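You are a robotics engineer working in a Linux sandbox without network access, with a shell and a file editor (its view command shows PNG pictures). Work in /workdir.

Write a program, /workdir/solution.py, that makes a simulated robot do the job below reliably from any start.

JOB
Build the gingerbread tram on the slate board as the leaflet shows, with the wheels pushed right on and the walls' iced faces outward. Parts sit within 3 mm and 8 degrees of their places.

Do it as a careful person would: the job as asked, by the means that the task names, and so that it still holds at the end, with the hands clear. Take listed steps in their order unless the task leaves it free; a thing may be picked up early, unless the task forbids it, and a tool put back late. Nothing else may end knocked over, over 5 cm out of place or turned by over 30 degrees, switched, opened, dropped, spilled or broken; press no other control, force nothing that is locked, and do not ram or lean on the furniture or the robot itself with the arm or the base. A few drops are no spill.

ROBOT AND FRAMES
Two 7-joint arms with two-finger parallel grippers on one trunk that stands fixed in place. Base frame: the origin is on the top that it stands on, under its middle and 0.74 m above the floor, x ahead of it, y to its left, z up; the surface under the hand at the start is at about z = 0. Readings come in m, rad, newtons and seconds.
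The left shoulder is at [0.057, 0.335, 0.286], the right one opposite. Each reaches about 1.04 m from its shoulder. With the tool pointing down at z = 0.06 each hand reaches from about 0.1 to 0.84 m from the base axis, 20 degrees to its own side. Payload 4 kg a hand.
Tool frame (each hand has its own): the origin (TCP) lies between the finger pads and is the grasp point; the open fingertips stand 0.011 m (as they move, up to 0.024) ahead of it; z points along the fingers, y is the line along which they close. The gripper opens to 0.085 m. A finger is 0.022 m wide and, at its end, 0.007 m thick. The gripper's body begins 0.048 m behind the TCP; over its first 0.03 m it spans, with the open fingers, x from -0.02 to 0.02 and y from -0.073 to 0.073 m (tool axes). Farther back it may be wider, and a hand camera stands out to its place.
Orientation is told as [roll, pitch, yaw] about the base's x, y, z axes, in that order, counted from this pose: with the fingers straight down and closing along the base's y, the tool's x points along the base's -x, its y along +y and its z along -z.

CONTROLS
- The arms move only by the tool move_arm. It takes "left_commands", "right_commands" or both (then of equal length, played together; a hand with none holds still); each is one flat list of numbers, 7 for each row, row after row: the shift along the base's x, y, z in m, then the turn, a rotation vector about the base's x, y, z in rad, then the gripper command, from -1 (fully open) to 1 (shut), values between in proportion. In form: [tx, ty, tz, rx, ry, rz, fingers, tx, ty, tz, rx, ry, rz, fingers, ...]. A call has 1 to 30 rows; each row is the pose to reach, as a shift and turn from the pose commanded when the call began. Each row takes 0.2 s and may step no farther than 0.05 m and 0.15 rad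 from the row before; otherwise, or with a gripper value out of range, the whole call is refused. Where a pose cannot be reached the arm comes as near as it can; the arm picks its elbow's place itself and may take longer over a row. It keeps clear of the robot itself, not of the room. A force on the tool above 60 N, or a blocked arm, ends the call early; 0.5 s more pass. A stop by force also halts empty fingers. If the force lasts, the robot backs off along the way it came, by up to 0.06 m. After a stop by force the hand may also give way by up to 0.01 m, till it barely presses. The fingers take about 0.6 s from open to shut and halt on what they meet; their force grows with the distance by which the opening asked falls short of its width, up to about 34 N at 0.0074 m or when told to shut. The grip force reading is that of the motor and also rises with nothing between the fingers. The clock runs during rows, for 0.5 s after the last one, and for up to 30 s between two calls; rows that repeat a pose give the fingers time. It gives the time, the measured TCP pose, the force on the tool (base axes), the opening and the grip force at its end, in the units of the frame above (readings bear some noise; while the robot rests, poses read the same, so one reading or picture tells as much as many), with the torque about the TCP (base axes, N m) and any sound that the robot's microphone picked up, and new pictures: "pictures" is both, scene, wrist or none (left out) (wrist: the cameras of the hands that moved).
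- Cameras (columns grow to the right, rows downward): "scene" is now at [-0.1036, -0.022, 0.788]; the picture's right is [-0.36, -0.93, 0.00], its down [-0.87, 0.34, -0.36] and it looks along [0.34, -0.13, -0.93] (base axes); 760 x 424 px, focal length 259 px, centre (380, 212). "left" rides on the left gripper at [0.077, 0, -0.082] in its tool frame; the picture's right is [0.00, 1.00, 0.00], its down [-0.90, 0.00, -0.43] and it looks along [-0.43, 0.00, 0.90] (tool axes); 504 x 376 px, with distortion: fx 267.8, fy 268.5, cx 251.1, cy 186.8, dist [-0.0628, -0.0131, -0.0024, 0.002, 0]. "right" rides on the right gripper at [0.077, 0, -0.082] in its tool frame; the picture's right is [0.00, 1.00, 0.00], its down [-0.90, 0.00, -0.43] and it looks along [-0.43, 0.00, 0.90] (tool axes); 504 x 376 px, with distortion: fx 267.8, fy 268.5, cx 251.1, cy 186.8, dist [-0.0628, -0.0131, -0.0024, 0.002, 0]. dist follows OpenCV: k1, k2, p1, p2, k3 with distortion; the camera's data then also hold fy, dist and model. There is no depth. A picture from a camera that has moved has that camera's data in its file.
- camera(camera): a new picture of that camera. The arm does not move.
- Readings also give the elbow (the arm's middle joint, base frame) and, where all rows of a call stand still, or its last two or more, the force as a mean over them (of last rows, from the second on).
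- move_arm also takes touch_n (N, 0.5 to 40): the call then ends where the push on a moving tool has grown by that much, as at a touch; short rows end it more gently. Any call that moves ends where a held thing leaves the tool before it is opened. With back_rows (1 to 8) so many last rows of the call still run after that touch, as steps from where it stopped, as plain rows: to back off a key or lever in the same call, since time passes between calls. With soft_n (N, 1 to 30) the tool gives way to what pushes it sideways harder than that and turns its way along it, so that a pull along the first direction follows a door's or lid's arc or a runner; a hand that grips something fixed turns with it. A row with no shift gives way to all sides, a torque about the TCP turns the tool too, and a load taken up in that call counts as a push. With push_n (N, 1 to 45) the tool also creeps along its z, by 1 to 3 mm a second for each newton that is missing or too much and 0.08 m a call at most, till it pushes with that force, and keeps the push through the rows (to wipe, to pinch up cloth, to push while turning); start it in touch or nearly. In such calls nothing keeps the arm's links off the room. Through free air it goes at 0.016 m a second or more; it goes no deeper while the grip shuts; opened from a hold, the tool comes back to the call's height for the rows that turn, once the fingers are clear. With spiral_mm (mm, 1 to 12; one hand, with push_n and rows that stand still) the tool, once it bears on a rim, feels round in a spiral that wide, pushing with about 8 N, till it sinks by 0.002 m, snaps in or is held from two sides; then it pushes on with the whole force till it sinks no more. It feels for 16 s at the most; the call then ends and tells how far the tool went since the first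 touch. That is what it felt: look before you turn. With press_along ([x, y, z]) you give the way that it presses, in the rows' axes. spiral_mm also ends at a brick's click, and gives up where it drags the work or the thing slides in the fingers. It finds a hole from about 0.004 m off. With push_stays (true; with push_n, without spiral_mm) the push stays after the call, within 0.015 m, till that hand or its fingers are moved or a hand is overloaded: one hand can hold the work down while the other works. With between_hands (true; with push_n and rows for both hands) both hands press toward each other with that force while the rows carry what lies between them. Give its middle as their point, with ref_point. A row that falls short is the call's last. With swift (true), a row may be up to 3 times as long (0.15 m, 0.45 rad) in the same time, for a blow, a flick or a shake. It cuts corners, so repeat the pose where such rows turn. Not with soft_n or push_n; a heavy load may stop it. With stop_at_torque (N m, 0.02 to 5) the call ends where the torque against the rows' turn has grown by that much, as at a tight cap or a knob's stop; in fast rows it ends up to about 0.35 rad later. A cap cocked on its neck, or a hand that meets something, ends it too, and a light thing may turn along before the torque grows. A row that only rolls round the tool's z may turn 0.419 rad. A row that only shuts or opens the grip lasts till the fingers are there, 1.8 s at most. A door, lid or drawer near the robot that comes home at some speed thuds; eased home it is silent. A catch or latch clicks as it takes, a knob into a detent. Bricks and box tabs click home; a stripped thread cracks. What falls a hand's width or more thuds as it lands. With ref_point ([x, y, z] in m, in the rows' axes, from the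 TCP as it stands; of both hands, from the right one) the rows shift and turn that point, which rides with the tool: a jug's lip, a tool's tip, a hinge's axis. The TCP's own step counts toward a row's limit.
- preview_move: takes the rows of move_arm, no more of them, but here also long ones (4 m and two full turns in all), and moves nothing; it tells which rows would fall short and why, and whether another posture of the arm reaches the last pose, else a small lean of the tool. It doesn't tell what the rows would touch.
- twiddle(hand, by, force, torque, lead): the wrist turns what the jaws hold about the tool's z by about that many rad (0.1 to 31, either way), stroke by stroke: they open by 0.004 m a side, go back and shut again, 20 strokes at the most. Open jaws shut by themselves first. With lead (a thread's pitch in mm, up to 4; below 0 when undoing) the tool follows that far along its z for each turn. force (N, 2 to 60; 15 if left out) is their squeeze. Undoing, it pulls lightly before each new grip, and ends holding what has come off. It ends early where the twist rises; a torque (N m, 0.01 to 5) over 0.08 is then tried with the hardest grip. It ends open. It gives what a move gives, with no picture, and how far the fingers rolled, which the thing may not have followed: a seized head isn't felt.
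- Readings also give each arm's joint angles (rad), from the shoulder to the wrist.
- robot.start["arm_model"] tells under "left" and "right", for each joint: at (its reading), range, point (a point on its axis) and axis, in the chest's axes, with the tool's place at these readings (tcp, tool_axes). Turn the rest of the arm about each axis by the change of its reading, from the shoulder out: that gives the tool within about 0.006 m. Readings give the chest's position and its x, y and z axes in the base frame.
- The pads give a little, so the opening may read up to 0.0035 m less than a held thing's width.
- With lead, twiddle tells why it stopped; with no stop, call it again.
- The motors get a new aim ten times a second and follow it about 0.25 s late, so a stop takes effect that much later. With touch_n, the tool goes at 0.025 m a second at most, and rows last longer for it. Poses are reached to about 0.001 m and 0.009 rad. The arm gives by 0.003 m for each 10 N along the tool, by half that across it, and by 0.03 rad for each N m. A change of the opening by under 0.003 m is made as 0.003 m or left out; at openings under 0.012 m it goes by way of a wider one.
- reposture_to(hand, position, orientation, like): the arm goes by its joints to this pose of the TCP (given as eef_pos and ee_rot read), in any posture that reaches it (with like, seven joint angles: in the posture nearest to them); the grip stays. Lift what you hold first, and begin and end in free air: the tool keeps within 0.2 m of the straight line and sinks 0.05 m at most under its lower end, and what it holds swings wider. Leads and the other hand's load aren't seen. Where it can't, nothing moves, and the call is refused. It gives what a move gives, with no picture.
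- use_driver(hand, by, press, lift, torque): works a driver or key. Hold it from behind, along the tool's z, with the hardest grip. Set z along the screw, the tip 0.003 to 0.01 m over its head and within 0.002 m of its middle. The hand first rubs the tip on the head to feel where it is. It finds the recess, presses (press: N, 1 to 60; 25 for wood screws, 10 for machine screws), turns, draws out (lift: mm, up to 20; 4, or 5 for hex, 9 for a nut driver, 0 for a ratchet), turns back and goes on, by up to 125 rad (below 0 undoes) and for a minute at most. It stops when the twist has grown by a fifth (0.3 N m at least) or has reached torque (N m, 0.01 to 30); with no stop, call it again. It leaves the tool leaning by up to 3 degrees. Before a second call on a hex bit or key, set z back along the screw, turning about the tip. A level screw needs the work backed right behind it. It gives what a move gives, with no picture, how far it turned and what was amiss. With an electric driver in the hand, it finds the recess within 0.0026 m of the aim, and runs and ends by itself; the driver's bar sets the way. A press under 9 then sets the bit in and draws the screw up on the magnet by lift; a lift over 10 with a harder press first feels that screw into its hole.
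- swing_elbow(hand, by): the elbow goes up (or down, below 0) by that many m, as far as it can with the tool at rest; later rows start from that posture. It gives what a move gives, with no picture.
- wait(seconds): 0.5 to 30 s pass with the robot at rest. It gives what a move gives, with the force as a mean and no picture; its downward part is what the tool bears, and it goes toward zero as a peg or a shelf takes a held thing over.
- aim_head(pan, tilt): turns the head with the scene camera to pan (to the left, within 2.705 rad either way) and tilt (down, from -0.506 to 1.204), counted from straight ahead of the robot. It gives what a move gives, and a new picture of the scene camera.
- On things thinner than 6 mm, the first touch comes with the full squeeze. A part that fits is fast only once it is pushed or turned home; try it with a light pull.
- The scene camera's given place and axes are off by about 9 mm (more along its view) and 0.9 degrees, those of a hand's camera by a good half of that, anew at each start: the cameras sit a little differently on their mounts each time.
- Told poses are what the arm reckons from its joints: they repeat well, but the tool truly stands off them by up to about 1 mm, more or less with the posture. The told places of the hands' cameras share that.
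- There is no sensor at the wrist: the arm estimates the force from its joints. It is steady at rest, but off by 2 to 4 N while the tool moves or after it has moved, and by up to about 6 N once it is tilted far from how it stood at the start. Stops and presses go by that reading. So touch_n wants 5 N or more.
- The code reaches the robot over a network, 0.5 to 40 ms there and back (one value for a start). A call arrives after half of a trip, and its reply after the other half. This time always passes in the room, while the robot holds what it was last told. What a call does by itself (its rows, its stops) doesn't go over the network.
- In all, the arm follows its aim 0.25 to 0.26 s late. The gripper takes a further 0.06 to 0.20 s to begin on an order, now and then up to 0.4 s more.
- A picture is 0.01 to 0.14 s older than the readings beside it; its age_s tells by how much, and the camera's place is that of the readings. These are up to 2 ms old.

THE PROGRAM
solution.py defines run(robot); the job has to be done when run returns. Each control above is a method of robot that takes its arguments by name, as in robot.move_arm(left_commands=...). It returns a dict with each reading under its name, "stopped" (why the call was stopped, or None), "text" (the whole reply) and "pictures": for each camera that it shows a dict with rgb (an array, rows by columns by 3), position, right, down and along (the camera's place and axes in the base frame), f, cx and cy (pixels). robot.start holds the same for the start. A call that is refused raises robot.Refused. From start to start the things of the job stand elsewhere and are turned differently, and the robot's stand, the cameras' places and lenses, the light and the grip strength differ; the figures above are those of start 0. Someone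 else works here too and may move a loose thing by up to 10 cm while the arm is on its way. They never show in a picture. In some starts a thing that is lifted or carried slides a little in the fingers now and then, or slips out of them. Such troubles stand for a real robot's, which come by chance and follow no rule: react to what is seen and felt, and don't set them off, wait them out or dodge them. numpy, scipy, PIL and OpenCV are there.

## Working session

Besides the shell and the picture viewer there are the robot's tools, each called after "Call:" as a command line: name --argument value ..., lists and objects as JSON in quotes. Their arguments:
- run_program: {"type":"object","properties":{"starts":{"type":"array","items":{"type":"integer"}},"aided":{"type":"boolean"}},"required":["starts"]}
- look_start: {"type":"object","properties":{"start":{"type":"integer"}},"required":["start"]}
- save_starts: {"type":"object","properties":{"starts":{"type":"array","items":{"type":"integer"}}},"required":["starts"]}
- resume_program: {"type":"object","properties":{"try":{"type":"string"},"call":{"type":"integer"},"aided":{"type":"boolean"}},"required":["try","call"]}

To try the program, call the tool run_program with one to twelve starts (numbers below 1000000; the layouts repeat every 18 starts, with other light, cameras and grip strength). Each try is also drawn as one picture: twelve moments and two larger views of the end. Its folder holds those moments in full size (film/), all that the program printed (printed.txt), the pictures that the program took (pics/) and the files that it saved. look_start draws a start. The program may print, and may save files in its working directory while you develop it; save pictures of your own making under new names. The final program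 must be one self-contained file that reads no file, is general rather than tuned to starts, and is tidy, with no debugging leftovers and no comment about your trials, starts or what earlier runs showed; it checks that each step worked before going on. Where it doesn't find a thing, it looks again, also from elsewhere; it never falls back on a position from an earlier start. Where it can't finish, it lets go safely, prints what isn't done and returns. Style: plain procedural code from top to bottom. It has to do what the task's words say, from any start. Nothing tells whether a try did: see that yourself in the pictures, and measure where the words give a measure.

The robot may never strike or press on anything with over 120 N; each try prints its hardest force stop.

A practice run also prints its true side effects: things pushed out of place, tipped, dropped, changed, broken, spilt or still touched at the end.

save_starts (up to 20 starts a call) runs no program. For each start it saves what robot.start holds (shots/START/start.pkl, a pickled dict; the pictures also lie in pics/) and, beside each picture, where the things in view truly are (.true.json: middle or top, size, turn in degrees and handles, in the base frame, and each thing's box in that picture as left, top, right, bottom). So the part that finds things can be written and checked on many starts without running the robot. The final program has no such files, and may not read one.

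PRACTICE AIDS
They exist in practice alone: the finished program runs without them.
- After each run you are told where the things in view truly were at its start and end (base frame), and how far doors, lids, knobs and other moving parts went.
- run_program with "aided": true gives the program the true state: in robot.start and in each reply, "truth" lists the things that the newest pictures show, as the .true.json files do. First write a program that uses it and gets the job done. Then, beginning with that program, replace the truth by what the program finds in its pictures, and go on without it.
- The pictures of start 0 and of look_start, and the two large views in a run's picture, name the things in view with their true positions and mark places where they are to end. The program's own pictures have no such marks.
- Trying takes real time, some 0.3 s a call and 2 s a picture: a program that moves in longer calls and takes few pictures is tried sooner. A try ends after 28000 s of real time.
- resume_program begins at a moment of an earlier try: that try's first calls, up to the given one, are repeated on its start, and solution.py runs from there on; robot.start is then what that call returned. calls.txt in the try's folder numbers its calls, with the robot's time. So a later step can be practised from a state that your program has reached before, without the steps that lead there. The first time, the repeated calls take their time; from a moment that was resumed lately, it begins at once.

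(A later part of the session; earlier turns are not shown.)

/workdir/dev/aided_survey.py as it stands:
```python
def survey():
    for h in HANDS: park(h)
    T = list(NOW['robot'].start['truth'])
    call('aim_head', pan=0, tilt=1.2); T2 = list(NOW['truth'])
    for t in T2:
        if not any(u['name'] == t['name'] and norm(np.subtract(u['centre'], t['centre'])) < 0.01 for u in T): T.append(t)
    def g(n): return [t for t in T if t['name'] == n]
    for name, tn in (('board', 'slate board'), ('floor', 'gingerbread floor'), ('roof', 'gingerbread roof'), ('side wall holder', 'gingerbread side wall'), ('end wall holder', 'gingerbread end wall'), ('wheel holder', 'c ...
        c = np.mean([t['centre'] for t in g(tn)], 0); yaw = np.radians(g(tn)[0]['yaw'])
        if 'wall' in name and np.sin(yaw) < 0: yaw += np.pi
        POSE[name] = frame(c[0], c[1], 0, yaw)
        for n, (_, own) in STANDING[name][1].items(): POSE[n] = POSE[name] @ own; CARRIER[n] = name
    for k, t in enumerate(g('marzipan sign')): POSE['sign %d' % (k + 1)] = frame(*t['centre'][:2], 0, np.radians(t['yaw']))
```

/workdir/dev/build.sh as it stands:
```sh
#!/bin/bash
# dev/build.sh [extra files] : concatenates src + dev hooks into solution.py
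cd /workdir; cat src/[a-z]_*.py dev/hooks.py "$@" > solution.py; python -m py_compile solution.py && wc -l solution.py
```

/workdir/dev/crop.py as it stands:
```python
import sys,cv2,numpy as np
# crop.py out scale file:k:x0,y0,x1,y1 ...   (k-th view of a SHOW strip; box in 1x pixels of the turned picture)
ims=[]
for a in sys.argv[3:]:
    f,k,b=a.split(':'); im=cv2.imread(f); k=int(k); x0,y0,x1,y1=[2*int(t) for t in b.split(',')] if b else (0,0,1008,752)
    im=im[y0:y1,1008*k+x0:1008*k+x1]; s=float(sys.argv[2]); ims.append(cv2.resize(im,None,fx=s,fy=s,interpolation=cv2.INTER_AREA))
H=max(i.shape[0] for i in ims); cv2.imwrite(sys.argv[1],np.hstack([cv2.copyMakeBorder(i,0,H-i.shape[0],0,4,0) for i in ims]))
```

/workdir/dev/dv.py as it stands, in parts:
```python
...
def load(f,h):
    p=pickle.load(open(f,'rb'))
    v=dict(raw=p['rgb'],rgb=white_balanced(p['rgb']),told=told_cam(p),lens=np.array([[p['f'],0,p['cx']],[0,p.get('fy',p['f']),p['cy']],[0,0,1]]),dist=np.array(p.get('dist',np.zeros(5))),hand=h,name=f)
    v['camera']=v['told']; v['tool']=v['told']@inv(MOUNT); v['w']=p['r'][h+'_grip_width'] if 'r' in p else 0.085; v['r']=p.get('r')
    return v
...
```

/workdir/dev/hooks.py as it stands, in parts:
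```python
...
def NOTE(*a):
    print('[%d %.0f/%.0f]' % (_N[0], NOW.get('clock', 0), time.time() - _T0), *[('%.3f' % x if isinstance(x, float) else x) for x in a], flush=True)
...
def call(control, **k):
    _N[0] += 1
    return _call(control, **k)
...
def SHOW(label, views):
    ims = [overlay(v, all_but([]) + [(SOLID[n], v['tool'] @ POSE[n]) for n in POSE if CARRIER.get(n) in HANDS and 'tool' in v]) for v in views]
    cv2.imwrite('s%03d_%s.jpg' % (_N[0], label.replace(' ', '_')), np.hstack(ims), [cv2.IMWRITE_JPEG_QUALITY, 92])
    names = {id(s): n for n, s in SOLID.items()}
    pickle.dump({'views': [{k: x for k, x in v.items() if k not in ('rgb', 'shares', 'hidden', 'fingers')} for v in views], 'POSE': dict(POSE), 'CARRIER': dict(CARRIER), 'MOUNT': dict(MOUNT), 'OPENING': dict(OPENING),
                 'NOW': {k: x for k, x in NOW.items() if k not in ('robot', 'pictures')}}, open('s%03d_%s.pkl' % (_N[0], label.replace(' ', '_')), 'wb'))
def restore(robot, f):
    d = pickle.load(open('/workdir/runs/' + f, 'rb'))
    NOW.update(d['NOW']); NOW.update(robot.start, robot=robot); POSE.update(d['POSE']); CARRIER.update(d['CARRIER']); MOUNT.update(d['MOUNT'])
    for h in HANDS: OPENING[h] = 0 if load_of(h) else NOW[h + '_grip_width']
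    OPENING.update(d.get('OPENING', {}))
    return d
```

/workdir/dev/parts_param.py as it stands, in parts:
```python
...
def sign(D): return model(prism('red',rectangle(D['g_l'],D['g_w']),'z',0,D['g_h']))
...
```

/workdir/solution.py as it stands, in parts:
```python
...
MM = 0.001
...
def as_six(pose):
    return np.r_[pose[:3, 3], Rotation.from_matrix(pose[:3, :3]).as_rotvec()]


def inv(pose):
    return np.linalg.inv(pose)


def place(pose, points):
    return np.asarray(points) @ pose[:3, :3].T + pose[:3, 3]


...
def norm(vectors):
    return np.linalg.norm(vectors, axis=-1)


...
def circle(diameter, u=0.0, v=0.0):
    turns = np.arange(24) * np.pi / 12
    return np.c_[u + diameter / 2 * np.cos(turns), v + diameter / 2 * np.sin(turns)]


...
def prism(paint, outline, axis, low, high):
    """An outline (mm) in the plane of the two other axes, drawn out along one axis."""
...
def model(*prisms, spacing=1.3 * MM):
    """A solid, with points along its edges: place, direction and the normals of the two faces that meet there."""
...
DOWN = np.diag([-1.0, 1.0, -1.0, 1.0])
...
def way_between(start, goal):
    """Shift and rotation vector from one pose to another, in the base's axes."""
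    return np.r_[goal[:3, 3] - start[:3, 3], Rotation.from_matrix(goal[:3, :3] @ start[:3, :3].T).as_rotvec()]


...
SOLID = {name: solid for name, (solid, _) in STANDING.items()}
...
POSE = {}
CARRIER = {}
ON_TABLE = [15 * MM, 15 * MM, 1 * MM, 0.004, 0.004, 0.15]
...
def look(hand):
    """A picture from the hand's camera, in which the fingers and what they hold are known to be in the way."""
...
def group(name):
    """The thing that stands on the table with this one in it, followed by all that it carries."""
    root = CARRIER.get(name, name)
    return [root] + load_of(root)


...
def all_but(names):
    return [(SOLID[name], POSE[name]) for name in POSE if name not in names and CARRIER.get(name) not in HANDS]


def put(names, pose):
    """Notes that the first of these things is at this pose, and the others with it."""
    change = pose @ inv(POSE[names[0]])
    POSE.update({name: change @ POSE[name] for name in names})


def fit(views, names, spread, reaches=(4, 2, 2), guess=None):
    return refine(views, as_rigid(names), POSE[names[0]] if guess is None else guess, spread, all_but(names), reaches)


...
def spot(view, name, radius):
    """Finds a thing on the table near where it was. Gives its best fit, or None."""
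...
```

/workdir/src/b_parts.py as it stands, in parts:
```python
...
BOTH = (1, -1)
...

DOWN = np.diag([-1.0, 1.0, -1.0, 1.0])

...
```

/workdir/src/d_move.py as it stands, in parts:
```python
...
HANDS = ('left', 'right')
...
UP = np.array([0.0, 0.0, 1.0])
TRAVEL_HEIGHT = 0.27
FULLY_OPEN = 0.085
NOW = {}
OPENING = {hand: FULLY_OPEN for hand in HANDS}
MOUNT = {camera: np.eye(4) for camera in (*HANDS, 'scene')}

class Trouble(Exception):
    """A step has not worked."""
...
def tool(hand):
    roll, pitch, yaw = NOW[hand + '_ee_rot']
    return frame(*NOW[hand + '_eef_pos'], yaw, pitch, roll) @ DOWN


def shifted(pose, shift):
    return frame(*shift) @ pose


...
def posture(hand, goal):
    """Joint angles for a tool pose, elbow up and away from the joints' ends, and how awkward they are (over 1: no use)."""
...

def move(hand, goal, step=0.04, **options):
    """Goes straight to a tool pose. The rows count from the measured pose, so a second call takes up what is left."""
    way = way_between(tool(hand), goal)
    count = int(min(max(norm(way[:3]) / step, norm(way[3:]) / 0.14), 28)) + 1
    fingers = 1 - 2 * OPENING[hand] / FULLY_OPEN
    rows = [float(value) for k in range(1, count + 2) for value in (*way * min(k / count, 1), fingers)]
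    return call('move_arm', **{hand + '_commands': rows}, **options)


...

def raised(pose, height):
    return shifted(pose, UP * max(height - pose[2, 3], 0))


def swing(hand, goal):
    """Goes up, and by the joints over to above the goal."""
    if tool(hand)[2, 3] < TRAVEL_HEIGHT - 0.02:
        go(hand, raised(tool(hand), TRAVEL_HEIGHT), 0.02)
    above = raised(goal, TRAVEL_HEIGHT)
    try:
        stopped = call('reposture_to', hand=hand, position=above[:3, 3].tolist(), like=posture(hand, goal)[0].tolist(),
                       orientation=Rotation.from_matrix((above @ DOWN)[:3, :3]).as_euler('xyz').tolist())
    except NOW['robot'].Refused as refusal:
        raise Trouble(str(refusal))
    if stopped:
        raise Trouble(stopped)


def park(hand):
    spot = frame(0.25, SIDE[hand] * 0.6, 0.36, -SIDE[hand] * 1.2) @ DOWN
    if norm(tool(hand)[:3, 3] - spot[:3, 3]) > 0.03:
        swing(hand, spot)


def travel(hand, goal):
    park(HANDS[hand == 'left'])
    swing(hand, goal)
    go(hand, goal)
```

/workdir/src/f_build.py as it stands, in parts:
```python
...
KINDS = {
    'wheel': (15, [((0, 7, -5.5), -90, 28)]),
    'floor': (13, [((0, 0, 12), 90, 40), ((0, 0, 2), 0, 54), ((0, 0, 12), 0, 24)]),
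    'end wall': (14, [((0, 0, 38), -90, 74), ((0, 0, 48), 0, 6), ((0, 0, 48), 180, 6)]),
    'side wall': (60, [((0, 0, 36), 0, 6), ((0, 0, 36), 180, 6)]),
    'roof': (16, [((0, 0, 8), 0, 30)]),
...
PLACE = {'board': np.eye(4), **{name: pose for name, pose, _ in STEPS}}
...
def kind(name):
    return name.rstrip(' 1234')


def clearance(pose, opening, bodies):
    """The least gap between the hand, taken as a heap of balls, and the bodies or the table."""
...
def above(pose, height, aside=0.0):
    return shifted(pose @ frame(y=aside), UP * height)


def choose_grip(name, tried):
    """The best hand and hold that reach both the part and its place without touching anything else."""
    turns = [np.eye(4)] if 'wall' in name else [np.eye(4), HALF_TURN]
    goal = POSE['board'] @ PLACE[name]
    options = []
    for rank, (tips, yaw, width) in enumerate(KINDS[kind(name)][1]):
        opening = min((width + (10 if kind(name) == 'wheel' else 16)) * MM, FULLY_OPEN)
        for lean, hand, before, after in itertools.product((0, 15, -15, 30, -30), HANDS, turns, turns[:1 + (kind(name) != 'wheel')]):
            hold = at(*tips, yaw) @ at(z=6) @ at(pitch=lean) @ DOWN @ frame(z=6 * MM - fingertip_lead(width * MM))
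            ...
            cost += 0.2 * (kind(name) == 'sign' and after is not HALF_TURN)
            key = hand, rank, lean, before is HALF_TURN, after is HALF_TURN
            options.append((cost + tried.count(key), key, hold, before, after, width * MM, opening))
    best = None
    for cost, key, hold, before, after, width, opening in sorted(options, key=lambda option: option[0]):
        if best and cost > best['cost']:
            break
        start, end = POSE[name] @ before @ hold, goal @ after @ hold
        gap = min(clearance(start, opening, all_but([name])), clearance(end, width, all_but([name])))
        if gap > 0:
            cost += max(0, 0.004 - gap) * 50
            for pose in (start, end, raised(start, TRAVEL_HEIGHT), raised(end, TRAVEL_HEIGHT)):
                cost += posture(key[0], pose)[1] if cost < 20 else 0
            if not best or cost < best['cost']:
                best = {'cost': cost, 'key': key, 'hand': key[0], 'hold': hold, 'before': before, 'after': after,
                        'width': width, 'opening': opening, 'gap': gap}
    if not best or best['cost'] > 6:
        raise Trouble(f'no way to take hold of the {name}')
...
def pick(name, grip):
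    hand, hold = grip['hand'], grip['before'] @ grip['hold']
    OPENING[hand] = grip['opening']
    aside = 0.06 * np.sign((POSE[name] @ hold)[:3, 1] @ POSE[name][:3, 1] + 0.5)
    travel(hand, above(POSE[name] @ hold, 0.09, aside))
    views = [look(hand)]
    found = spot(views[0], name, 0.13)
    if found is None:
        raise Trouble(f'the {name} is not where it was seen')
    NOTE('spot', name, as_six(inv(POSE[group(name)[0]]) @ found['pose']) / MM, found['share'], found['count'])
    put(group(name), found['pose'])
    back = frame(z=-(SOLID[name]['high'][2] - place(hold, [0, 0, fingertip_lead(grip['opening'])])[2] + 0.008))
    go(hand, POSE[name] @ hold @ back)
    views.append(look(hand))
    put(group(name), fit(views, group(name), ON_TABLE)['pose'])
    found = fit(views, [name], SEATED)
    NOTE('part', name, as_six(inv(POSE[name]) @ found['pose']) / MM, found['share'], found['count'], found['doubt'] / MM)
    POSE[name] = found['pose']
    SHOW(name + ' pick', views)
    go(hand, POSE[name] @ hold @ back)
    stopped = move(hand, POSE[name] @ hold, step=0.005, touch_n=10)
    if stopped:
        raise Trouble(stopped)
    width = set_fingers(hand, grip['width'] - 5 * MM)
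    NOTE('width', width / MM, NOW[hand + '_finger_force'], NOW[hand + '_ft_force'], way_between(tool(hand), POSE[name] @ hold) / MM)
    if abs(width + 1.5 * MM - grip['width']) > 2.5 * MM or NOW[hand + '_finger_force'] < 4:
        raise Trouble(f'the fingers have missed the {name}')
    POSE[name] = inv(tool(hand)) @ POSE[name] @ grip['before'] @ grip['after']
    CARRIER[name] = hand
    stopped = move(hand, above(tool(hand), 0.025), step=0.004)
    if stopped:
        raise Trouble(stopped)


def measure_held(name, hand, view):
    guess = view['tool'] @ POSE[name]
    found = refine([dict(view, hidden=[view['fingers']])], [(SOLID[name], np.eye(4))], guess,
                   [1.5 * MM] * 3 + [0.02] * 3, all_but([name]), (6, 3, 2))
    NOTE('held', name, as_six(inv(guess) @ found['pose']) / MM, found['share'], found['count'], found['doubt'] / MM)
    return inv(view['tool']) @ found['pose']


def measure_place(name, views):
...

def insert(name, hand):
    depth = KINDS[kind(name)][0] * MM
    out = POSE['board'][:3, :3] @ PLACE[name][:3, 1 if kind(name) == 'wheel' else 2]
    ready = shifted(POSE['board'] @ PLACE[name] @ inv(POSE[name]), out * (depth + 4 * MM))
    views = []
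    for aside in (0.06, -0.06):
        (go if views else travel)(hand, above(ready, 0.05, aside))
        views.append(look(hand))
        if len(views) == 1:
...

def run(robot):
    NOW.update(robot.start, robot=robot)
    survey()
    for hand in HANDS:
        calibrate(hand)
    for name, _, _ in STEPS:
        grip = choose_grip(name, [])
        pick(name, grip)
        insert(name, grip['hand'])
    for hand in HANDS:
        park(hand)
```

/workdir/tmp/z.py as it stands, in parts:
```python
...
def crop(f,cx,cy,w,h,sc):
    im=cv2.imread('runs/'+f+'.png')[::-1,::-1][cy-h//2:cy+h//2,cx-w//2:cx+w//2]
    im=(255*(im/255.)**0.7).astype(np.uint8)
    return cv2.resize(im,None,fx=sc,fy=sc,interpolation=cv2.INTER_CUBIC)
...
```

```bash
cd /workdir; cat > tmp/q.py <<'E'
exec(open('/workdir/solution.py').read())
o=pickle.load(open('runs/016_start0/q.pkl','rb'))
def conc(v,q): 
    z=np.exp(2j*np.pi*np.array(v)/q).mean(0); return np.abs(z),np.angle(z)/2/np.pi
q=np.radians(0.5)
for j in (0,1):
    L=[x for x in o if x[0]==j]
    print('pos',conc([x[3][:3,3] for x in L],0.001),'err sd',np.std([way_between(x[2],x[3]) for x in L],0)/MM,'mean',np.mean([way_between(x[2],x[3]) for x in L],0)/MM)
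    print('rpy',conc([Rotation.from_matrix((x[3]@DOWN)[:3,:3]).as_euler('xyz') for x in L],q))
    print('rotvec base rel p0',conc([way_between(x[1],x[3])[3:] for x in L],q))
    print('rotvec tool rel p0',conc([as_six(inv(x[1])@x[3])[3:] for x in L],q))
    print('pos tool rel p0',conc([as_six(inv(x[1])@x[3])[:3] for x in L],0.001))
    print('step pos',conc([way_between(a[3],b[3])[:3] for a,b in zip(L,L[1:])],0.001),'step rot',conc([way_between(a[3],b[3])[3:] for a,b in zip(L,L[1:])],q))
    print('joints',conc([x[4] for x in L],np.radians(0.1))[0],conc([x[4] for x in L],2*np.pi/4096)[0])
E
python tmp/q.py
```

```text
pos (array([0.11, 0.19, 0.03]), array([-0.2 , -0.34,  0.18])) err sd [0.31 0.31 0.34 2.28 2.76 2.72] mean [-0.02  0.05  0.06  0.29  0.02  0.  ]
rpy (array([0.1 , 0.23, 0.25]), array([ 0.41,  0.18, -0.34]))
rotvec base rel p0 (array([0.49, 0.17, 0.24]), array([-0.27,  0.18, -0.28]))
rotvec tool rel p0 (array([0.1 , 0.23, 0.24]), array([-0.47,  0.17,  0.28]))
pos tool rel p0 (array([0.24, 0.02, 0.03]), array([0.18, 0.13, 0.22]))
step pos (array([0.39, 0.07, 0.28]), array([-0.42,  0.37,  0.32])) step rot (array([0.66, 0.38, 0.63]), array([ 0.03,  0.04, -0.01]))
joints [0.43 0.54 0.53 0.46 0.43 0.47 0.51] [0.15 0.34 0.29 0.13 0.28 0.16 0.18]
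pos (array([0.11, 0.29, 0.35]), array([-0.3 , -0.06, -0.42])) err sd [0.33 0.3  0.26 1.89 2.09 2.44] mean [-0.01 -0.01  0.04  0.28  0.19  0.85]
rpy (array([0.06, 0.12, 0.35]), array([ 0.13,  0.06, -0.44]))
rotvec base rel p0 (array([0.35, 0.22, 0.34]), array([-0.23,  0.34, -0.17]))
rotvec tool rel p0 (array([0.07, 0.21, 0.18]), array([-0.2 , -0.33,  0.27]))
pos tool rel p0 (array([0.12, 0.1 , 0.16]), array([ 0.04, -0.42,  0.13]))
step pos (array([0.02, 0.26, 0.11]), array([0.5 , 0.38, 0.17])) step rot (array([0.24, 0.13, 0.18]), array([-0.09,  0.15,  0.13]))
joints [0.57 0.48 0.7  0.53 0.58 0.55 0.54] [0.1  0.25 0.06 0.07 0.22 0.2  0.09]
```

```bash
cd /workdir; cat >> tmp/q.py <<'E'
S=np.array([way_between(a[3],b[3]) for a,b in zip(o,o[1:]) if a[0]==b[0]])
ST=np.array([as_six(inv(a[3])@b[3]) for a,b in zip(o,o[1:]) if a[0]==b[0]])
for nm,A in(('base',S),('tool',ST)):
  for k in range(6):
    qs=np.linspace(0.0006,0.0014,400) if k<3 else np.linspace(0.005,0.012,400)
    c=[np.cos(2*np.pi*A[:,k]/q).mean() for q in qs]; print(nm,k,'%.3f %.2f'%(qs[np.argmax(c)]*1000,max(c)),end=' | ')
  print()
J=np.array([x[4] for x in o])
for k in range(7):
    qs=np.linspace(0.0012,0.003,4000); c=[np.cos(2*np.pi*J[:,k]/q).mean() for q in qs]; print('%.5f %.2f'%(qs[np.argmax(c)],max(c)),end=' | ')
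E
python tmp/q.py | tail -3
```

```text
base 0 0.630 0.12 | base 1 0.774 0.17 | base 2 0.869 0.25 | base 3 8.737 0.43 | base 4 8.404 0.29 | base 5 8.421 0.42 | 
tool 0 0.668 0.12 | tool 1 1.095 0.18 | tool 2 1.175 0.13 | tool 3 10.754 0.10 | tool 4 7.737 0.14 | tool 5 8.684 0.31 | 
0.00178 0.52 | 0.00234 0.50 | 0.00234 0.61 | 0.00234 0.46 | 0.00234 0.48 | 0.00234 0.49 | 0.00174 0.50 | 
```

```bash
cd /workdir
python - <<'E'
s=open('/workdir/src/d_move.py').read()
a=s.index("def move(hand"); b=s.index("def raised(")
s=s[:a]+'''def rows_through(hand, goals, step):
    """Rows from the commanded pose straight through the goals, with one more to come to rest."""
    ways = [np.zeros(6)]
    for goal in goals:
        way = way_between(AIM[hand], goal)
        count = max(norm((way - ways[-1])[:3]) / step, norm((way - ways[-1])[3:]) / 0.13)
        ways += list(np.linspace(ways[-1], way, int(min(count, 28 // len(goals) - 1)) + 2)[1:])
    fingers = 1 - 2 * OPENING[hand] / FULLY_OPEN
    return {hand + '_commands': [float(value) for way in ways[1:] + ways[-1:] for value in (*way, fingers)]}


def move(hand, *goals, step=0.04, **options):
    """Moves the tool and keeps track of the commanded pose. Gives the reason for a stop, if any."""
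    start, line = AIM[hand], (goals[-1] - AIM[hand])[:3, 3]
    stopped = call('move_arm', **rows_through(hand, goals, step), **options)
    AIM[hand] = goals[-1]
    if stopped and 'touch_n' in options:
        AIM[hand] = shifted(goals[-1], line * ((tool(hand) - start)[:3, 3] @ line / (line @ line) - 1))
    if norm((tool(hand) - AIM[hand])[:3, 3]) > (3 * MM if stopped else 15 * MM):
        AIM[hand] = tool(hand)
    return stopped


def go(hand, *goals, **options):
    """A move through free air that has to arrive."""
    stopped = move(hand, *goals, **options)
    left = way_between(tool(hand), goals[-1])
    if stopped or norm(left[:3]) > 3 * MM or norm(left[3:]) > 0.04:
        raise Trouble(stopped or 'a pose was not reached')


def set_fingers(hand, opening):
    OPENING[hand] = np.clip(opening, 0, FULLY_OPEN)
    move(hand, AIM[hand])
    return NOW[hand + '_grip_width']


'''+s[b:]
s=s.replace("go(hand, raised(tool(hand), TRAVEL_HEIGHT), 0.02)","move(hand, raised(AIM[hand], TRAVEL_HEIGHT))")
s=s.replace("""        raise Trouble(str(refusal))
    if stopped:""","""        raise Trouble(str(refusal))
    AIM[hand] = tool(hand) if stopped else above
    if stopped:""")
a=s.index("def travel(")
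s=s[:a]+'''def travel(hand, goal, *later):
    """Takes the hand to the goal, in a posture from which it can go on to the later poses."""
    park(HANDS[hand == 'left'])
    swing(hand, goal)
    preview = NOW['robot'].preview_move(**rows_through(hand, (goal, *later), 0.1))['text']
    if 'fall short' in preview:
        raise Trouble(preview)
    go(hand, goal)
'''
s=s.replace("NOW = {}\n","NOW = {}\nAIM = {}\n")
open('/workdir/src/d_move.py','w').write(s)

s=open('/workdir/src/f_build.py').read()
s=s.replace("(0, 7, -5.5)","(0, 8.3, -5.5)")
s=s.replace("""        gap = min(clearance(start, opening, all_but([name])), clearance(end, width, all_but([name])))
""","""        bodies = all_but([name]) + [(ROBOT_POSTS, np.eye(4))]
        gap = min(clearance(start, opening, bodies), clearance(end, width, bodies))
""")
s=s.replace("""    aside = 0.06 * np.sign((POSE[name] @ hold)[:3, 1] @ POSE[name][:3, 1] + 0.5)
    travel(hand, above(POSE[name] @ hold, 0.09, aside))
""","""    aside = 0.06 * np.sign((POSE[name] @ hold)[:3, 1] @ POSE[name][:3, 1] + 0.5)
    travel(hand, lookouts(hand, POSE[name] @ hold, 0.09, (aside, -aside, 0))[0], POSE[name] @ hold)
""")
s=s.replace('''def choose_grip(''','''def lookouts(hand, pose, height, asides):
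    """Those of the poses above and beside this one that the hand can take."""
    poses = [above(pose, height, aside) for aside in asides]
    bodies = all_but([]) + [(ROBOT_POSTS, np.eye(4))]
    return [p for p in poses if clearance(p, FULLY_OPEN, bodies) > 0 and posture(hand, p)[1] < 1] or [above(pose, height)]


def choose_grip(''')
s=s.replace("""    stopped = move(hand, POSE[name] @ hold, step=0.005, touch_n=10)
    if stopped:
        raise Trouble(stopped)
""","""    go(hand, POSE[name] @ hold, step=0.005, touch_n=10)
""")
s=s.replace("""    stopped = move(hand, above(tool(hand), 0.025), step=0.004)
    if stopped:
        raise Trouble(stopped)
""","""    go(hand, above(AIM[hand], 0.025), step=0.004)
""")
a=s.index("def insert("); b=s.index("def run(")
s=s[:a]+'''def line_up(hand, goal, tip, out):
    """The arm stops anywhere within its dead band, so it comes in anew till the part's tip is right over its place."""
    for k in range(6):
        off = place(goal, tip) - place(tool(hand), tip)
        if k and norm(np.cross(off, out)) < (0.2 + 0.04 * k) * MM:
            break
        aim = shifted(goal, place(goal, tip) - goal[:3, 3] - tool(hand)[:3, :3] @ tip) if k else goal
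        go(hand, shifted(aim, (2 * out + 1.5 * np.array([np.cos(2.4 * k), np.sin(2.4 * k), 0]) + UP) * MM), aim)
    NOTE('lined', k, off / MM, way_between(tool(hand), goal) / MM, NOW[hand + '_ft_force'])


def insert(name, hand):
    depth = KINDS[kind(name)][0] * MM
    out = POSE['board'][:3, :3] @ PLACE[name][:3, 1 if kind(name) == 'wheel' else 2]
    home = POSE['board'] @ PLACE[name] @ inv(POSE[name])
    poses = lookouts(hand, shifted(home, out * (depth + 4 * MM)), 0.05, (0.06, -0.06))
    travel(hand, *poses, home)
    views = []
    for pose in poses:
        if views:
            go(hand, pose)
        views.append(look(hand))
        if len(views) == 1:
            found = spot(views[0], 'board', 0.13)
            if found is None:
                raise Trouble('the board is not where it was seen')
            put(group('board'), found['pose'])
        held = measure_held(name, hand, views[-1])
    home = measure_place(name, views) @ inv(held)
    go(hand, above(shifted(home, out * (depth + 4 * MM)), 0.03), shifted(home, out * (depth + 4 * MM)))
    views.append(look(hand))
    held = measure_held(name, hand, views[-1])
    POSE[name] = held
    home = measure_place(name, views) @ inv(held)
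    SHOW(name + ' place', views)
    line_up(hand, shifted(home, out * (depth + 2 * MM)), place(held, [0, 0, SOLID[name]['low'][2] * (kind(name) != 'wheel')]), out)
    for travel_to in (depth - 4 * MM, -2 * MM):
        stopped = move(hand, shifted(AIM[hand], out * (travel_to - (AIM[hand] - home)[:3, 3] @ out)), step=0.001, touch_n=8)
        NOTE('pushed', way_between(home, tool(hand)) / MM, 'short', (tool(hand) - home)[:3, 3] @ out / MM, NOW[hand + '_ft_force'], stopped and stopped[:16])
    set_fingers(hand, NOW[hand + '_grip_width'] + 0.012)
    POSE[name], CARRIER[name] = POSE['board'] @ PLACE[name], 'board'
    go(hand, above(AIM[hand], 0.06))
    views = [look(hand)]
    put(group('board'), fit(views, [n for n in group('board') if n != name], ON_TABLE)['pose'])
    found = fit(views, [name], [2 * MM] * 3 + [0.05] * 3, (6, 3, 2))
    NOTE('check', name, as_six(inv(POSE[name]) @ found['pose']) / MM, found['share'], found['count'], found['doubt'] / MM)
    SHOW(name + ' check', views)


'''+s[b:]
s=s.replace("    survey()\n","    AIM.update({hand: tool(hand) for hand in HANDS})\n    survey()\n")
open('/workdir/src/f_build.py','w').write(s)
s=open('/workdir/src/b_parts.py').read()
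s=s.replace("DOWN = np.diag","""# The head's post and the two arms' feet, with the room that the robot leaves around them.
ROBOT_POSTS = model(prism('finger', circle(90), 'z', 0, 700),
                    *[prism('finger', circle(140, 60, s * 330), 'z', 0, 700) for s in BOTH], spacing=1)
DOWN = np.diag""")
open('/workdir/src/b_parts.py','w').write(s)
s=open('/workdir/dev/hooks.py').read()
s=s.replace("    OPENING.update(d.get('OPENING', {}))","    OPENING.update(d.get('OPENING', {})); AIM.update({h: tool(h) for h in HANDS})")
open('/workdir/dev/hooks.py','w').write(s)
E
dev/build.sh dev/aided_survey.py
```

```text
957 solution.py
```

Call:
run_program --starts '[0]' --aided true

```text
start 0: the program crashed; ended at 580 s after 310 calls; force stops 0; side effects: tram roof is still touched; picture: runs/017_start0/film.png
truly, at the start (base frame, m): slate board middle [0.375, -0.054, 0.03], turned -84.0 degrees; chocolate wheel middle [0.173, 0.218, 0.02], turned -123.0 degrees; chocolate wheel middle [0.215, 0.191, 0.02], turned -123.0 degrees; chocolate wheel middle [0.135, 0.16, 0.02], turned -123.0 degrees; chocolate wheel middle [0.177, 0.132, 0.02], turned -123.0 degrees; gingerbread floor middle [0.234, -0.25, 0.012], turned -170.0 degrees; gingerbread end wall middle [0.393, 0.294, 0.053], turned -87.0 degrees; gingerbread end wall middle [0.399, 0.174, 0.053], turned -87.0 degrees; gingerbread side wall middle [0.481, -0.315, 0.036], turned -107.0 degrees; gingerbread side wall middle [0.53, -0.33, 0.036], turned -107.0 degrees; gingerbread roof middle [0.384, -0.282, 0.01], turned -88.0 degrees; marzipan sign middle [0.468, 0.118, 0.009], turned 36.0 degrees; marzipan sign middle [0.231, -0.061, 0.009], turned -65.0 degrees; chocolate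 pantograph middle [0.316, 0.2, 0.033], turned -107.0 degrees; biscuit holder middle [0.396, 0.234, 0.011], turned -87.0 degrees; biscuit holder middle [0.316, 0.2, 0.01], turned -107.0 degrees
truly, at the end (base frame, m): slate board middle [0.376, -0.054, 0.03], turned -84.0 degrees; gingerbread floor middle [0.375, -0.054, 0.058], turned 96.0 degrees; gingerbread end wall middle [0.382, -0.123, 0.087], turned 6.0 degrees; gingerbread end wall middle [0.369, 0.016, 0.087], turned -174.0 degrees; gingerbread side wall middle [0.398, -0.048, 0.116], turned 95.0 degrees; gingerbread side wall middle [0.352, -0.057, 0.086], turned -85.0 degrees; gingerbread roof middle [0.314, -0.063, 0.195], turned -84.0 degrees; marzipan sign middle [0.468, 0.118, 0.009], turned 36.0 degrees; marzipan sign middle [0.231, -0.061, 0.009], turned -65.0 degrees; chocolate pantograph middle [0.316, 0.2, 0.033], turned -107.0 degrees; biscuit holder middle [0.316, 0.2, 0.01], turned -107.0 degrees; biscuit holder middle [0.175, 0.175, 0.006], turned -123.0 degrees; biscuit holder middle [0.396, 0.234, 0.011], turned -87.0 degrees; biscuit holder middle [0.505, -0.323, 0.01], turned -107.0 degrees; leaflet middle [0.666, 0.046, 0.133], turned -97.0 degrees
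 -0.09  3.82  0.85  0.07] 0.707 1249
[257 530/285] supports [  0.46   0.11   0.2   -1.2    2.53 -10.09] 0.753 256
[260 535/288] lined 3 [ 0.24 -0.2   0.18] [ 0.26  0.09  0.18 -4.71  0.31 -0.43] [-0.6, -0.6, -0.8]
[261 537/289] pushed [-0.65  0.34 56.01  4.71 -0.31  0.43] short 56.016 [0.1, -1.0, -0.3] None
[262 543/294] pushed [-0.25 -0.16 -0.29 -3.17 -2.02  0.43] short -0.288 [-0.5, 0.3, 2.9] None
[265 546/296] check side wall 2 [ -0.17  -0.88  -0.25 -12.56   2.4  -10.55] 0.910 131 [ 0.95  1.01  1.54 17.3  22.27  1.33]
[265 546/297] grip roof ('right', 0, 0, False, False) 0.266 0.008
[269 561/302] spot roof [-2.08  0.1   1.53  4.15 -0.18  7.84] 0.955 653
[271 563/303] part roof [-0.   -0.   -0.   -0.37 -0.11  0.  ] 0.945 1307 [0.03 0.02 0.04 1.65 0.64 0.34]
[274 567/305] width 29.000 16.800 [-0.3, -0.7, 0.2] [ 0.09 -0.04 -0.5  -0.75 -0.52 -1.92]
[279 574/314] held roof [  0.32  -1.35   0.05 -33.38  -3.85  -1.93] 0.759 350 [0.03 0.05 0.06 2.92 0.86 0.96]
[281 579/317] held roof [  0.41  -0.44  -1.11   7.1  -14.1    6.28] 0.763 357 [0.04 0.05 0.07 2.99 0.9  0.95]
[281 579/318] tram [-0.07 -0.21  0.58  1.07  1.68  1.63] 0.438 263
[281 579/318] supports [-0.17  0.17 -0.15  1.57 -0.89  2.78] 0.536 45
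Traceback (most recent call last):
  File "solution.py", line 904, in run
    insert(name, grip['hand'])
    ~~~~~~^^^^^^^^^^^^^^^^^^^^
  File "solution.py", line 875, in insert
    go(hand, above(shifted(home, out * (depth + 4 * MM)), 0.03), shifted(home, out * (depth + 4 * MM)))
    ~~^^^^^^^^^^^^^^^^^^^^^^^^^^^^^^^^^^^^^^^^^^^^^^^^^^^^^^^^^^^^^^^^^^^^^^^^^^^^^^^^^^^^^^^^^^^^^^^^^
  File "solution.py", line 551, in go
    stopped = move(hand, *goals, **options)
  File "solution.py", line 540, in move
    stopped = call('move_arm', **rows_through(hand, goals, step), **options)
  File "solution.py", line 918, in call
    return _call(control, **k)
  File "solution.py", line 477, in call
    NOW.update(getattr(NOW['robot'], control)(**arguments))
               ~~~~~~~~~~~~~~~~~~~~~~~~~~~~~~^^^^^^^^^^^^^
Refused: row 1 steps farther than a row can; nothing moved
```

```bash
cd /workdir; grep -v -e ' spot ' -e ' tram ' runs/017_start0/printed.txt | cut -c1-170 | sed -n '3,10p;33,95p' | sed 's/  */ /g'
```

```text
[33 106/35] grip wheel 1 ('right', 0, 0, False, False) 1.079 0.003
[39 115/39] part wheel 1 [ 0.14 0.5 0.35 15.28 -2.31 4.91] 0.904 122 [ 0.06 0.18 0.26 9.3 18.33 8.11]
[42 120/41] width 26.200 12.800 [0.2, -0.3, 0.1] [0.02 0.11 0.29 3.06 2.83 0.07]
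[47 131/47] held wheel 1 [-0.66 0.59 0.15 4.5 -0.12 -1.3 ] 0.800 96 [ 0.07 0.27 0.33 6.75 18.74 8.89]
[49 133/48] held wheel 1 [-0.9 0.68 0.14 4.68 -0.42 -1.13] 0.785 95 [ 0.07 0.28 0.34 6.86 18.78 8.79]
[49 133/49] supports [-0.01 0. 0. 0.06 -0.1 -0.01] 0.960 1366
[51 134/50] held wheel 1 [-0.58 0.72 -0.22 11.23 -0.48 -0.51] 0.748 83 [ 0.07 0.38 0.49 8.12 19.08 8.99]
[51 134/50] supports [ 0.01 -0.01 -0. -0.29 0.02 -0. ] 0.838 1613
[101 223/100] held wheel 3 [ 1.04 2.29 0.63 19.8 -0.28 -1.01] 0.779 88 [ 0.07 0.38 0.48 8.1 19.09 8.97]
[101 223/101] supports [0.01 0. 0.01 0.22 0.14 0.06] 0.856 1689
[106 229/104] lined 5 [-0.06 0.07 0.32] [-0.08 0. 0.31 2.8 -1.01 2.96] [-0.8, 0.6, -0.5]
[107 231/105] pushed [-10.92 -0.84 -0.43 -0.81 1.23 -2.91] short 10.952 [1.1, 0.1, -1.5] None
[108 234/107] pushed [-1.12 -0.44 -0.33 -3.79 9.95 -0.95] short 1.166 [-4.1, -0.1, 1.5] None
[111 237/108] check wheel 3 [ 0.22 1.06 -0.36 14.14 -3.58 10.8 ] 0.714 40 [ 0.15 0.59 1.23 15.25 46.98 13.11]
[111 237/109] grip wheel 4 ('right', 0, 0, False, False) 0.555 0.003
[117 256/115] part wheel 4 [-0.05 -0.02 -0.22 2.15 1.09 -2.44] 0.892 116 [ 0.07 0.17 0.25 9.07 18.55 7.98]
[120 260/117] width 26.900 12.700 [-0.9, 0.9, -1.0] [-0.46 0.08 0.02 -3.46 -0.54 0.64]
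[125 279/127] held wheel 4 [ 1.06 2.14 0.1 24.43 -1.23 2.97] 0.913 94 [ 0.07 0.29 0.36 6.8 18.8 8.78]
[127 281/128] held wheel 4 [ 1.24 2.11 0.43 20.05 -0.42 1.03] 0.819 95 [ 0.07 0.27 0.32 6.74 18.73 8.82]
[127 281/129] supports [ 0.03 -0. 0. -0.95 0.54 -0.05] 0.907 1225
[129 282/130] held wheel 4 [ 1.01 2.16 0.38 28.09 -0.8 0.34] 0.786 88 [ 0.07 0.37 0.47 8.05 19.05 9.05]
[129 282/131] supports [-0. -0.03 0.02 -1.29 0.27 -0. ] 0.743 1376
[130 284/132] lined 1 [ 0.12 0.16 -0.11] [ 0.17 0.15 -0.09 0.22 2.73 1.41] [0.0, -0.1, 0.5]
[131 286/133] pushed [-11.57 -1.29 -0.13 -0.22 -2.73 -1.41] short 11.637 [0.6, -0.6, -0.4] None
[132 290/135] pushed [-1.27 -0.39 -0.43 -1.96 4.12 0.56] short 1.300 [-6.6, -0.5, 0.0] None
[135 293/137] check wheel 4 [ 0.41 0.84 -1.05 13.89 -17.45 23.03] 0.804 41 [ 0.14 0.56 1.14 16.59 47.78 13.31]
[135 293/139] grip floor ('left', 0, 0, True, False) 0.530 0.002
[142 316/148] part floor [ 0. -0.02 -0. -1.79 0.04 -0.03] 0.948 1119 [0.03 0.03 0.05 2.07 0.95 0.58]
[145 321/150] width 39.200 15.300 [0.6, 2.1, 2.4] [ 0.01 -0.23 -0.02 -2.37 -1.21 1.85]
[150 333/158] held floor [ 0.55 1.67 -1.68 12.87 9.97 5.67] 0.919 445 [0.13 0.05 0.06 2.28 2.94 1.56]
[152 335/159] held floor [-0.11 1.79 -2.06 14.45 -4.76 -4.2 ] 0.918 460 [0.12 0.05 0.05 2.34 2.66 1.47]
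[152 335/160] supports [-0. -0.01 -0.02 -1.24 -0.23 -0.05] 0.983 1105
[154 337/161] held floor [ 0.39 1.95 -1.61 13.6 2.63 0.65] 0.933 458 [0.11 0.05 0.05 2.47 2.52 1.32]
[154 337/162] supports [ 0.03 -0.01 -0.03 -1.58 0.38 0.08] 0.973 1661
[156 340/163] lined 2 [ 0.23 0.11 -0.15] [ 0.35 0.01 -0.14 2.92 3.42 -4.28] [1.8, 1.3, 0.9]
[157 342/164] pushed [ 0.12 0.09 10.54 -1.93 -3.32 4.26] short 10.544 [1.7, 1.6, 4.4] None
[158 344/165] pushed [ 0.32 0.09 10.54 -1.14 -1.22 3.25] short 10.543 [1.7, 1.1, 2.7] stopped in row 6
[161 346/167] check floor [ 0.18 -0.5 1.46 14.81 -1.4 0.84] 0.916 457 [0.05 0.06 0.1 3.57 1.9 1. ]
[161 346/168] grip end wall 1 ('left', 0, 0, False, False) 0.464 0.064
[167 366/175] part end wall 1 [ 0.1 -0.4 -0.34 -3.64 -1.16 2.79] 0.848 580 [0.08 0.08 0.13 1.51 1.72 1.74]
[170 371/177] width 72.800 11.700 [1.4, 2.2, 1.8] [ 0.42 -0.16 -0.26 -1.26 2.75 -0.16]
[175 387/186] held end wall 1 [-0.61 -0.46 -1.41 13.68 1.27 8.17] 0.848 420 [0.07 0.1 0.13 1.76 1.24 2.43]
[177 389/188] held end wall 1 [-0.38 -0.43 -1.32 10.47 0.34 -9.6 ] 0.821 413 [0.06 0.09 0.13 1.78 1.3 2.34]
[177 389/188] supports [ 0.45 -0.02 0.67 0.39 -4.88 -1.37] 0.935 390
[179 390/190] held end wall 1 [-0.27 -0.12 -1.84 16.12 1.93 -0.45] 0.857 449 [0.07 0.09 0.13 1.64 1.43 2.17]
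[179 390/190] supports [ 0.57 0.06 0.84 -0.05 -5.21 -0.26] 0.962 589
[184 397/194] lined 5 [ 0. -0.19 -0.15] [ 0.02 -0.19 -0.15 -0.07 0.36 -4.88] [0.1, 2.4, 0.5]
[185 399/194] pushed [ 0.31 -0.01 11.15 -1.92 -0.58 3.88] short 11.154 [-0.2, 2.9, 2.4] None
[186 401/196] pushed [ 0.61 -0.51 11.05 -2.91 -0.68 3.88] short 11.055 [-0.8, 2.7, 3.3] stopped in row 8
[189 403/198] check end wall 1 [ 0.03 0.2 0.36 1.41 -1.04 0.88] 0.933 251 [0.14 0.14 0.33 2.26 3.42 3.04]
[189 403/198] grip end wall 2 ('right', 0, 0, False, False) 0.296 0.065
[196 423/205] part end wall 2 [-0.3 -0.37 0.09 -7.62 5.92 1.44] 0.890 655 [0.07 0.06 0.1 1.29 1.43 1.52]
[199 428/207] width 72.800 12.300 [0.1, -0.7, 1.1] [ 0.01 -0.36 -0.75 -3.42 1.44 0.01]
[204 438/214] held end wall 2 [-0.24 -0.33 -1.34 22.91 6.3 -7.5 ] 0.864 446 [0.05 0.06 0.1 1.54 1.2 2.04]
[206 439/215] held end wall 2 [-0.17 -0.31 -1.24 22.72 3.08 -8.28] 0.865 449 [0.06 0.06 0.09 1.47 1.17 2.07]
[206 439/215] supports [-0.05 0.04 0.54 0.5 -2.02 -0.86] 0.928 363
[208 441/217] held end wall 2 [-0.28 -0.31 -1.37 23.61 3.63 -3.09] 0.847 472 [0.06 0.06 0.1 1.36 1.24 1.85]
[208 441/218] supports [-0.11 -0.01 0.88 0.63 -1.65 -0.71] 0.891 464
[209 443/219] lined 1 [-0.17 -0.12 -0.13] [ 0.08 -0.12 -0.13 0.02 3.51 -4.68] [1.4, -0.8, 0.4]
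[210 445/221] pushed [ 0.6 -0.27 11.13 -3.11 -2.85 4.66] short 11.130 [0.3, -0.8, 2.2] None
[211 448/223] pushed [-0. -0.47 -1.77 -1.01 -3.62 5.68] short -1.768 [-0.3, -0.6, 0.3] None
[214 451/225] check end wall 2 [ 0.39 0.04 0.21 -1.09 4.08 -6.15] 0.978 396 [0.12 0.1 0.23 1.77 2.76 2.34]
[214 451/226] grip side wall 1 ('right', 0, 0, False, False) 0.328 0.043
[220 464/236] part side wall 1 [ 0.3 0.17 -0.12 3.16 -4.73 2.85] 0.830 459 [0.13 0.17 0.13 2.94 2.53 0.5 ]
[223 469/238] width 5.300 32.000 [-0.6, 0.8, -0.8] [-0.08 0.29 -0.35 -2.88 3.36 3.03]
[228 483/249] held side wall 1 [ 0.19 -1.62 -4.92 -20. -44.16 0.9 ] 0.944 117 [ 1.5 0.67 0.93 11.56 15.68 1.23]
[230 485/251] held side wall 1 [ 0.24 0.14 -0.04 -1.46 2.31 6.5 ] 0.509 27 [ 0.82 0.97 1.49 15.91 16.97 5.85]
[230 485/251] supports [ 0.21 -0.06 0.16 -0.71 -1.07 -3.57] 0.924 280
[232 487/253] held side wall 1 [ 0.01 -0.58 -0.09 -11.29 -0.92 13.65] 0.793 65 [ 1.5 0.69 1.5 12.02 19.95 1.9 ]
[232 487/254] supports [ 0.04 -0. 0.14 -0.63 -1.6 -3.25] 0.924 364
[234 490/256] lined 2 [-0.07 -0.16 0.01] [-0.25 -0.34 0.01 2.94 -2.96 0.7 ] [-0.2, -0.3, 0.5]
```

```bash
cd /workdir; sed -n '/\[234/,/\[260/p' runs/017_start0/printed.txt | cut -c1-170 | sed 's/  */ /g'; ls runs/017_start0/*.jpg | xargs -n1 basename | tr '\n' ' '; python dev/crop.py tmp/a.png 0.75 runs/017_start0/s232_side_wall_1_place.jpg:0:80,0,420,376 runs/017_start0/s232_side_wall_1_place.jpg:1:80,0,420,376 runs/017_start0/s232_side_wall_1_place.jpg:2:80,0,420,376
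```

```text
[234 490/256] lined 2 [-0.07 -0.16 0.01] [-0.25 -0.34 0.01 2.94 -2.96 0.7 ] [-0.2, -0.3, 0.5]
[235 492/258] pushed [-0.33 0.49 55.59 -4.94 2.78 0.3 ] short 55.591 [0.8, -0.1, -0.4] None
[236 496/261] pushed [ 0.67 0.79 29.59 2.3 0.41 1.33] short 29.589 [-0.4, 0.6, 0.7] stopped in row 1
[239 498/264] check side wall 1 [ 0.01 0.39 0.49 -22.51 -4.17 -24.07] 0.557 122 [ 2. 1.21 1.98 20.71 49.37 2.4 ]
[239 498/264] grip side wall 2 ('right', 0, 0, False, False) 0.555 0.044
[243 510/268] spot side wall 2 [-0.08 0.37 0.17 0.16 0.22 0.4 ] 0.872 340
[245 512/269] part side wall 2 [ 0.24 -0.18 -0.18 -2.99 -0.21 -0.23] 0.799 436 [0.1 0.17 0.11 2.85 1.94 0.51]
[248 516/271] width 4.900 31.100 [0.4, -0.7, -0.1] [-0.07 0.04 -0.26 1.22 1.61 2.5 ]
[253 524/279] held side wall 2 [ -0. -1.1 -0.09 -14.06 -0.45 -3.58] 0.973 71 [ 1.5 0.7 1.5 12.15 19.99 1.59]
[255 528/282] held side wall 2 [ 0.01 0.65 -0.06 -6.92 -0.45 -4.35] 0.817 49 [ 1.5 0.94 1.5 15.66 19.97 1.6 ]
[255 528/282] tram [0.07 0. 0.6 4.49 5.69 1.05] 0.743 998
[255 528/282] supports [ 0.64 0.19 0.13 -1.16 3.26 -8.59] 0.775 237
[257 530/284] held side wall 2 [ 0. -0.13 -0.05 -13.33 -0.51 3.86] 0.865 64 [ 1.5 0.69 1.5 11.9 19.99 2.02]
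[257 530/285] tram [ 0.04 -0.08 -0.09 3.82 0.85 0.07] 0.707 1249
[257 530/285] supports [ 0.46 0.11 0.2 -1.2 2.53 -10.09] 0.753 256
[260 535/288] lined 3 [ 0.24 -0.2 0.18] [ 0.26 0.09 0.18 -4.71 0.31 -0.43] [-0.6, -0.6, -0.8]
s039_wheel_1_pick.jpg s051_wheel_1_place.jpg s057_wheel_1_check.jpg s063_wheel_2_pick.jpg s075_wheel_2_place.jpg s083_wheel_2_check.jpg s089_wheel_3_pick.jpg s101_wheel_3_place.jpg s111_wheel_3_check.jpg s117_wheel_4_pick.jpg s129_wheel_4_place.jpg s135_wheel_4_check.jpg s142_floor_pick.jpg s154_floor_place.jpg s161_floor_check.jpg s167_end_wall_1_pick.jpg s179_end_wall_1_place.jpg s189_end_wall_1_check.jpg s196_end_wall_2_pick.jpg s208_end_wall_2_place.jpg s214_end_wall_2_check.jpg s220_side_wall_1_pick.jpg s232_side_wall_1_place.jpg s239_side_wall_1_check.jpg s245_side_wall_2_pick.jpg s257_side_wall_2_place.jpg s265_side_wall_2_check.jpg s271_roof_pick.jpg 
```

View /workdir/tmp/a.png

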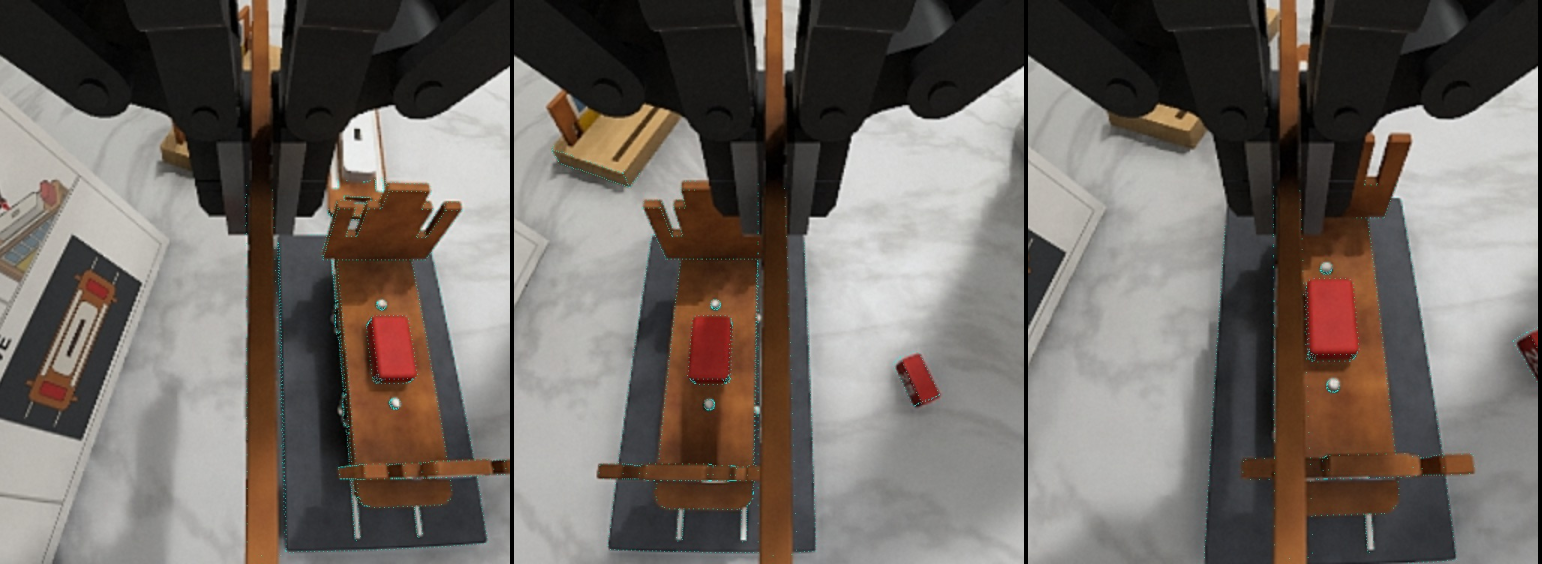

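```bash
cd /workdir; python dev/crop.py tmp/a.png 1.3 runs/017_start0/s179_end_wall_1_place.jpg:2:140,20,370,260 runs/017_start0/s214_end_wall_2_check.jpg:0:140,20,370,260 ; python dev/crop.py tmp/b.png 1.3 runs/017_start0/s239_side_wall_1_check.jpg:0:150,130,380,376 runs/017_start0/s220_side_wall_1_pick.jpg:0:150,50,380,296; python -c "
import cv2,numpy as np
a=cv2.imread('tmp/a.png');b=cv2.imread('tmp/b.png');cv2.imwrite('tmp/a.png',np.vstack([a,b[:,:a.shape[1]]]))"
```

```text
(no output)
```

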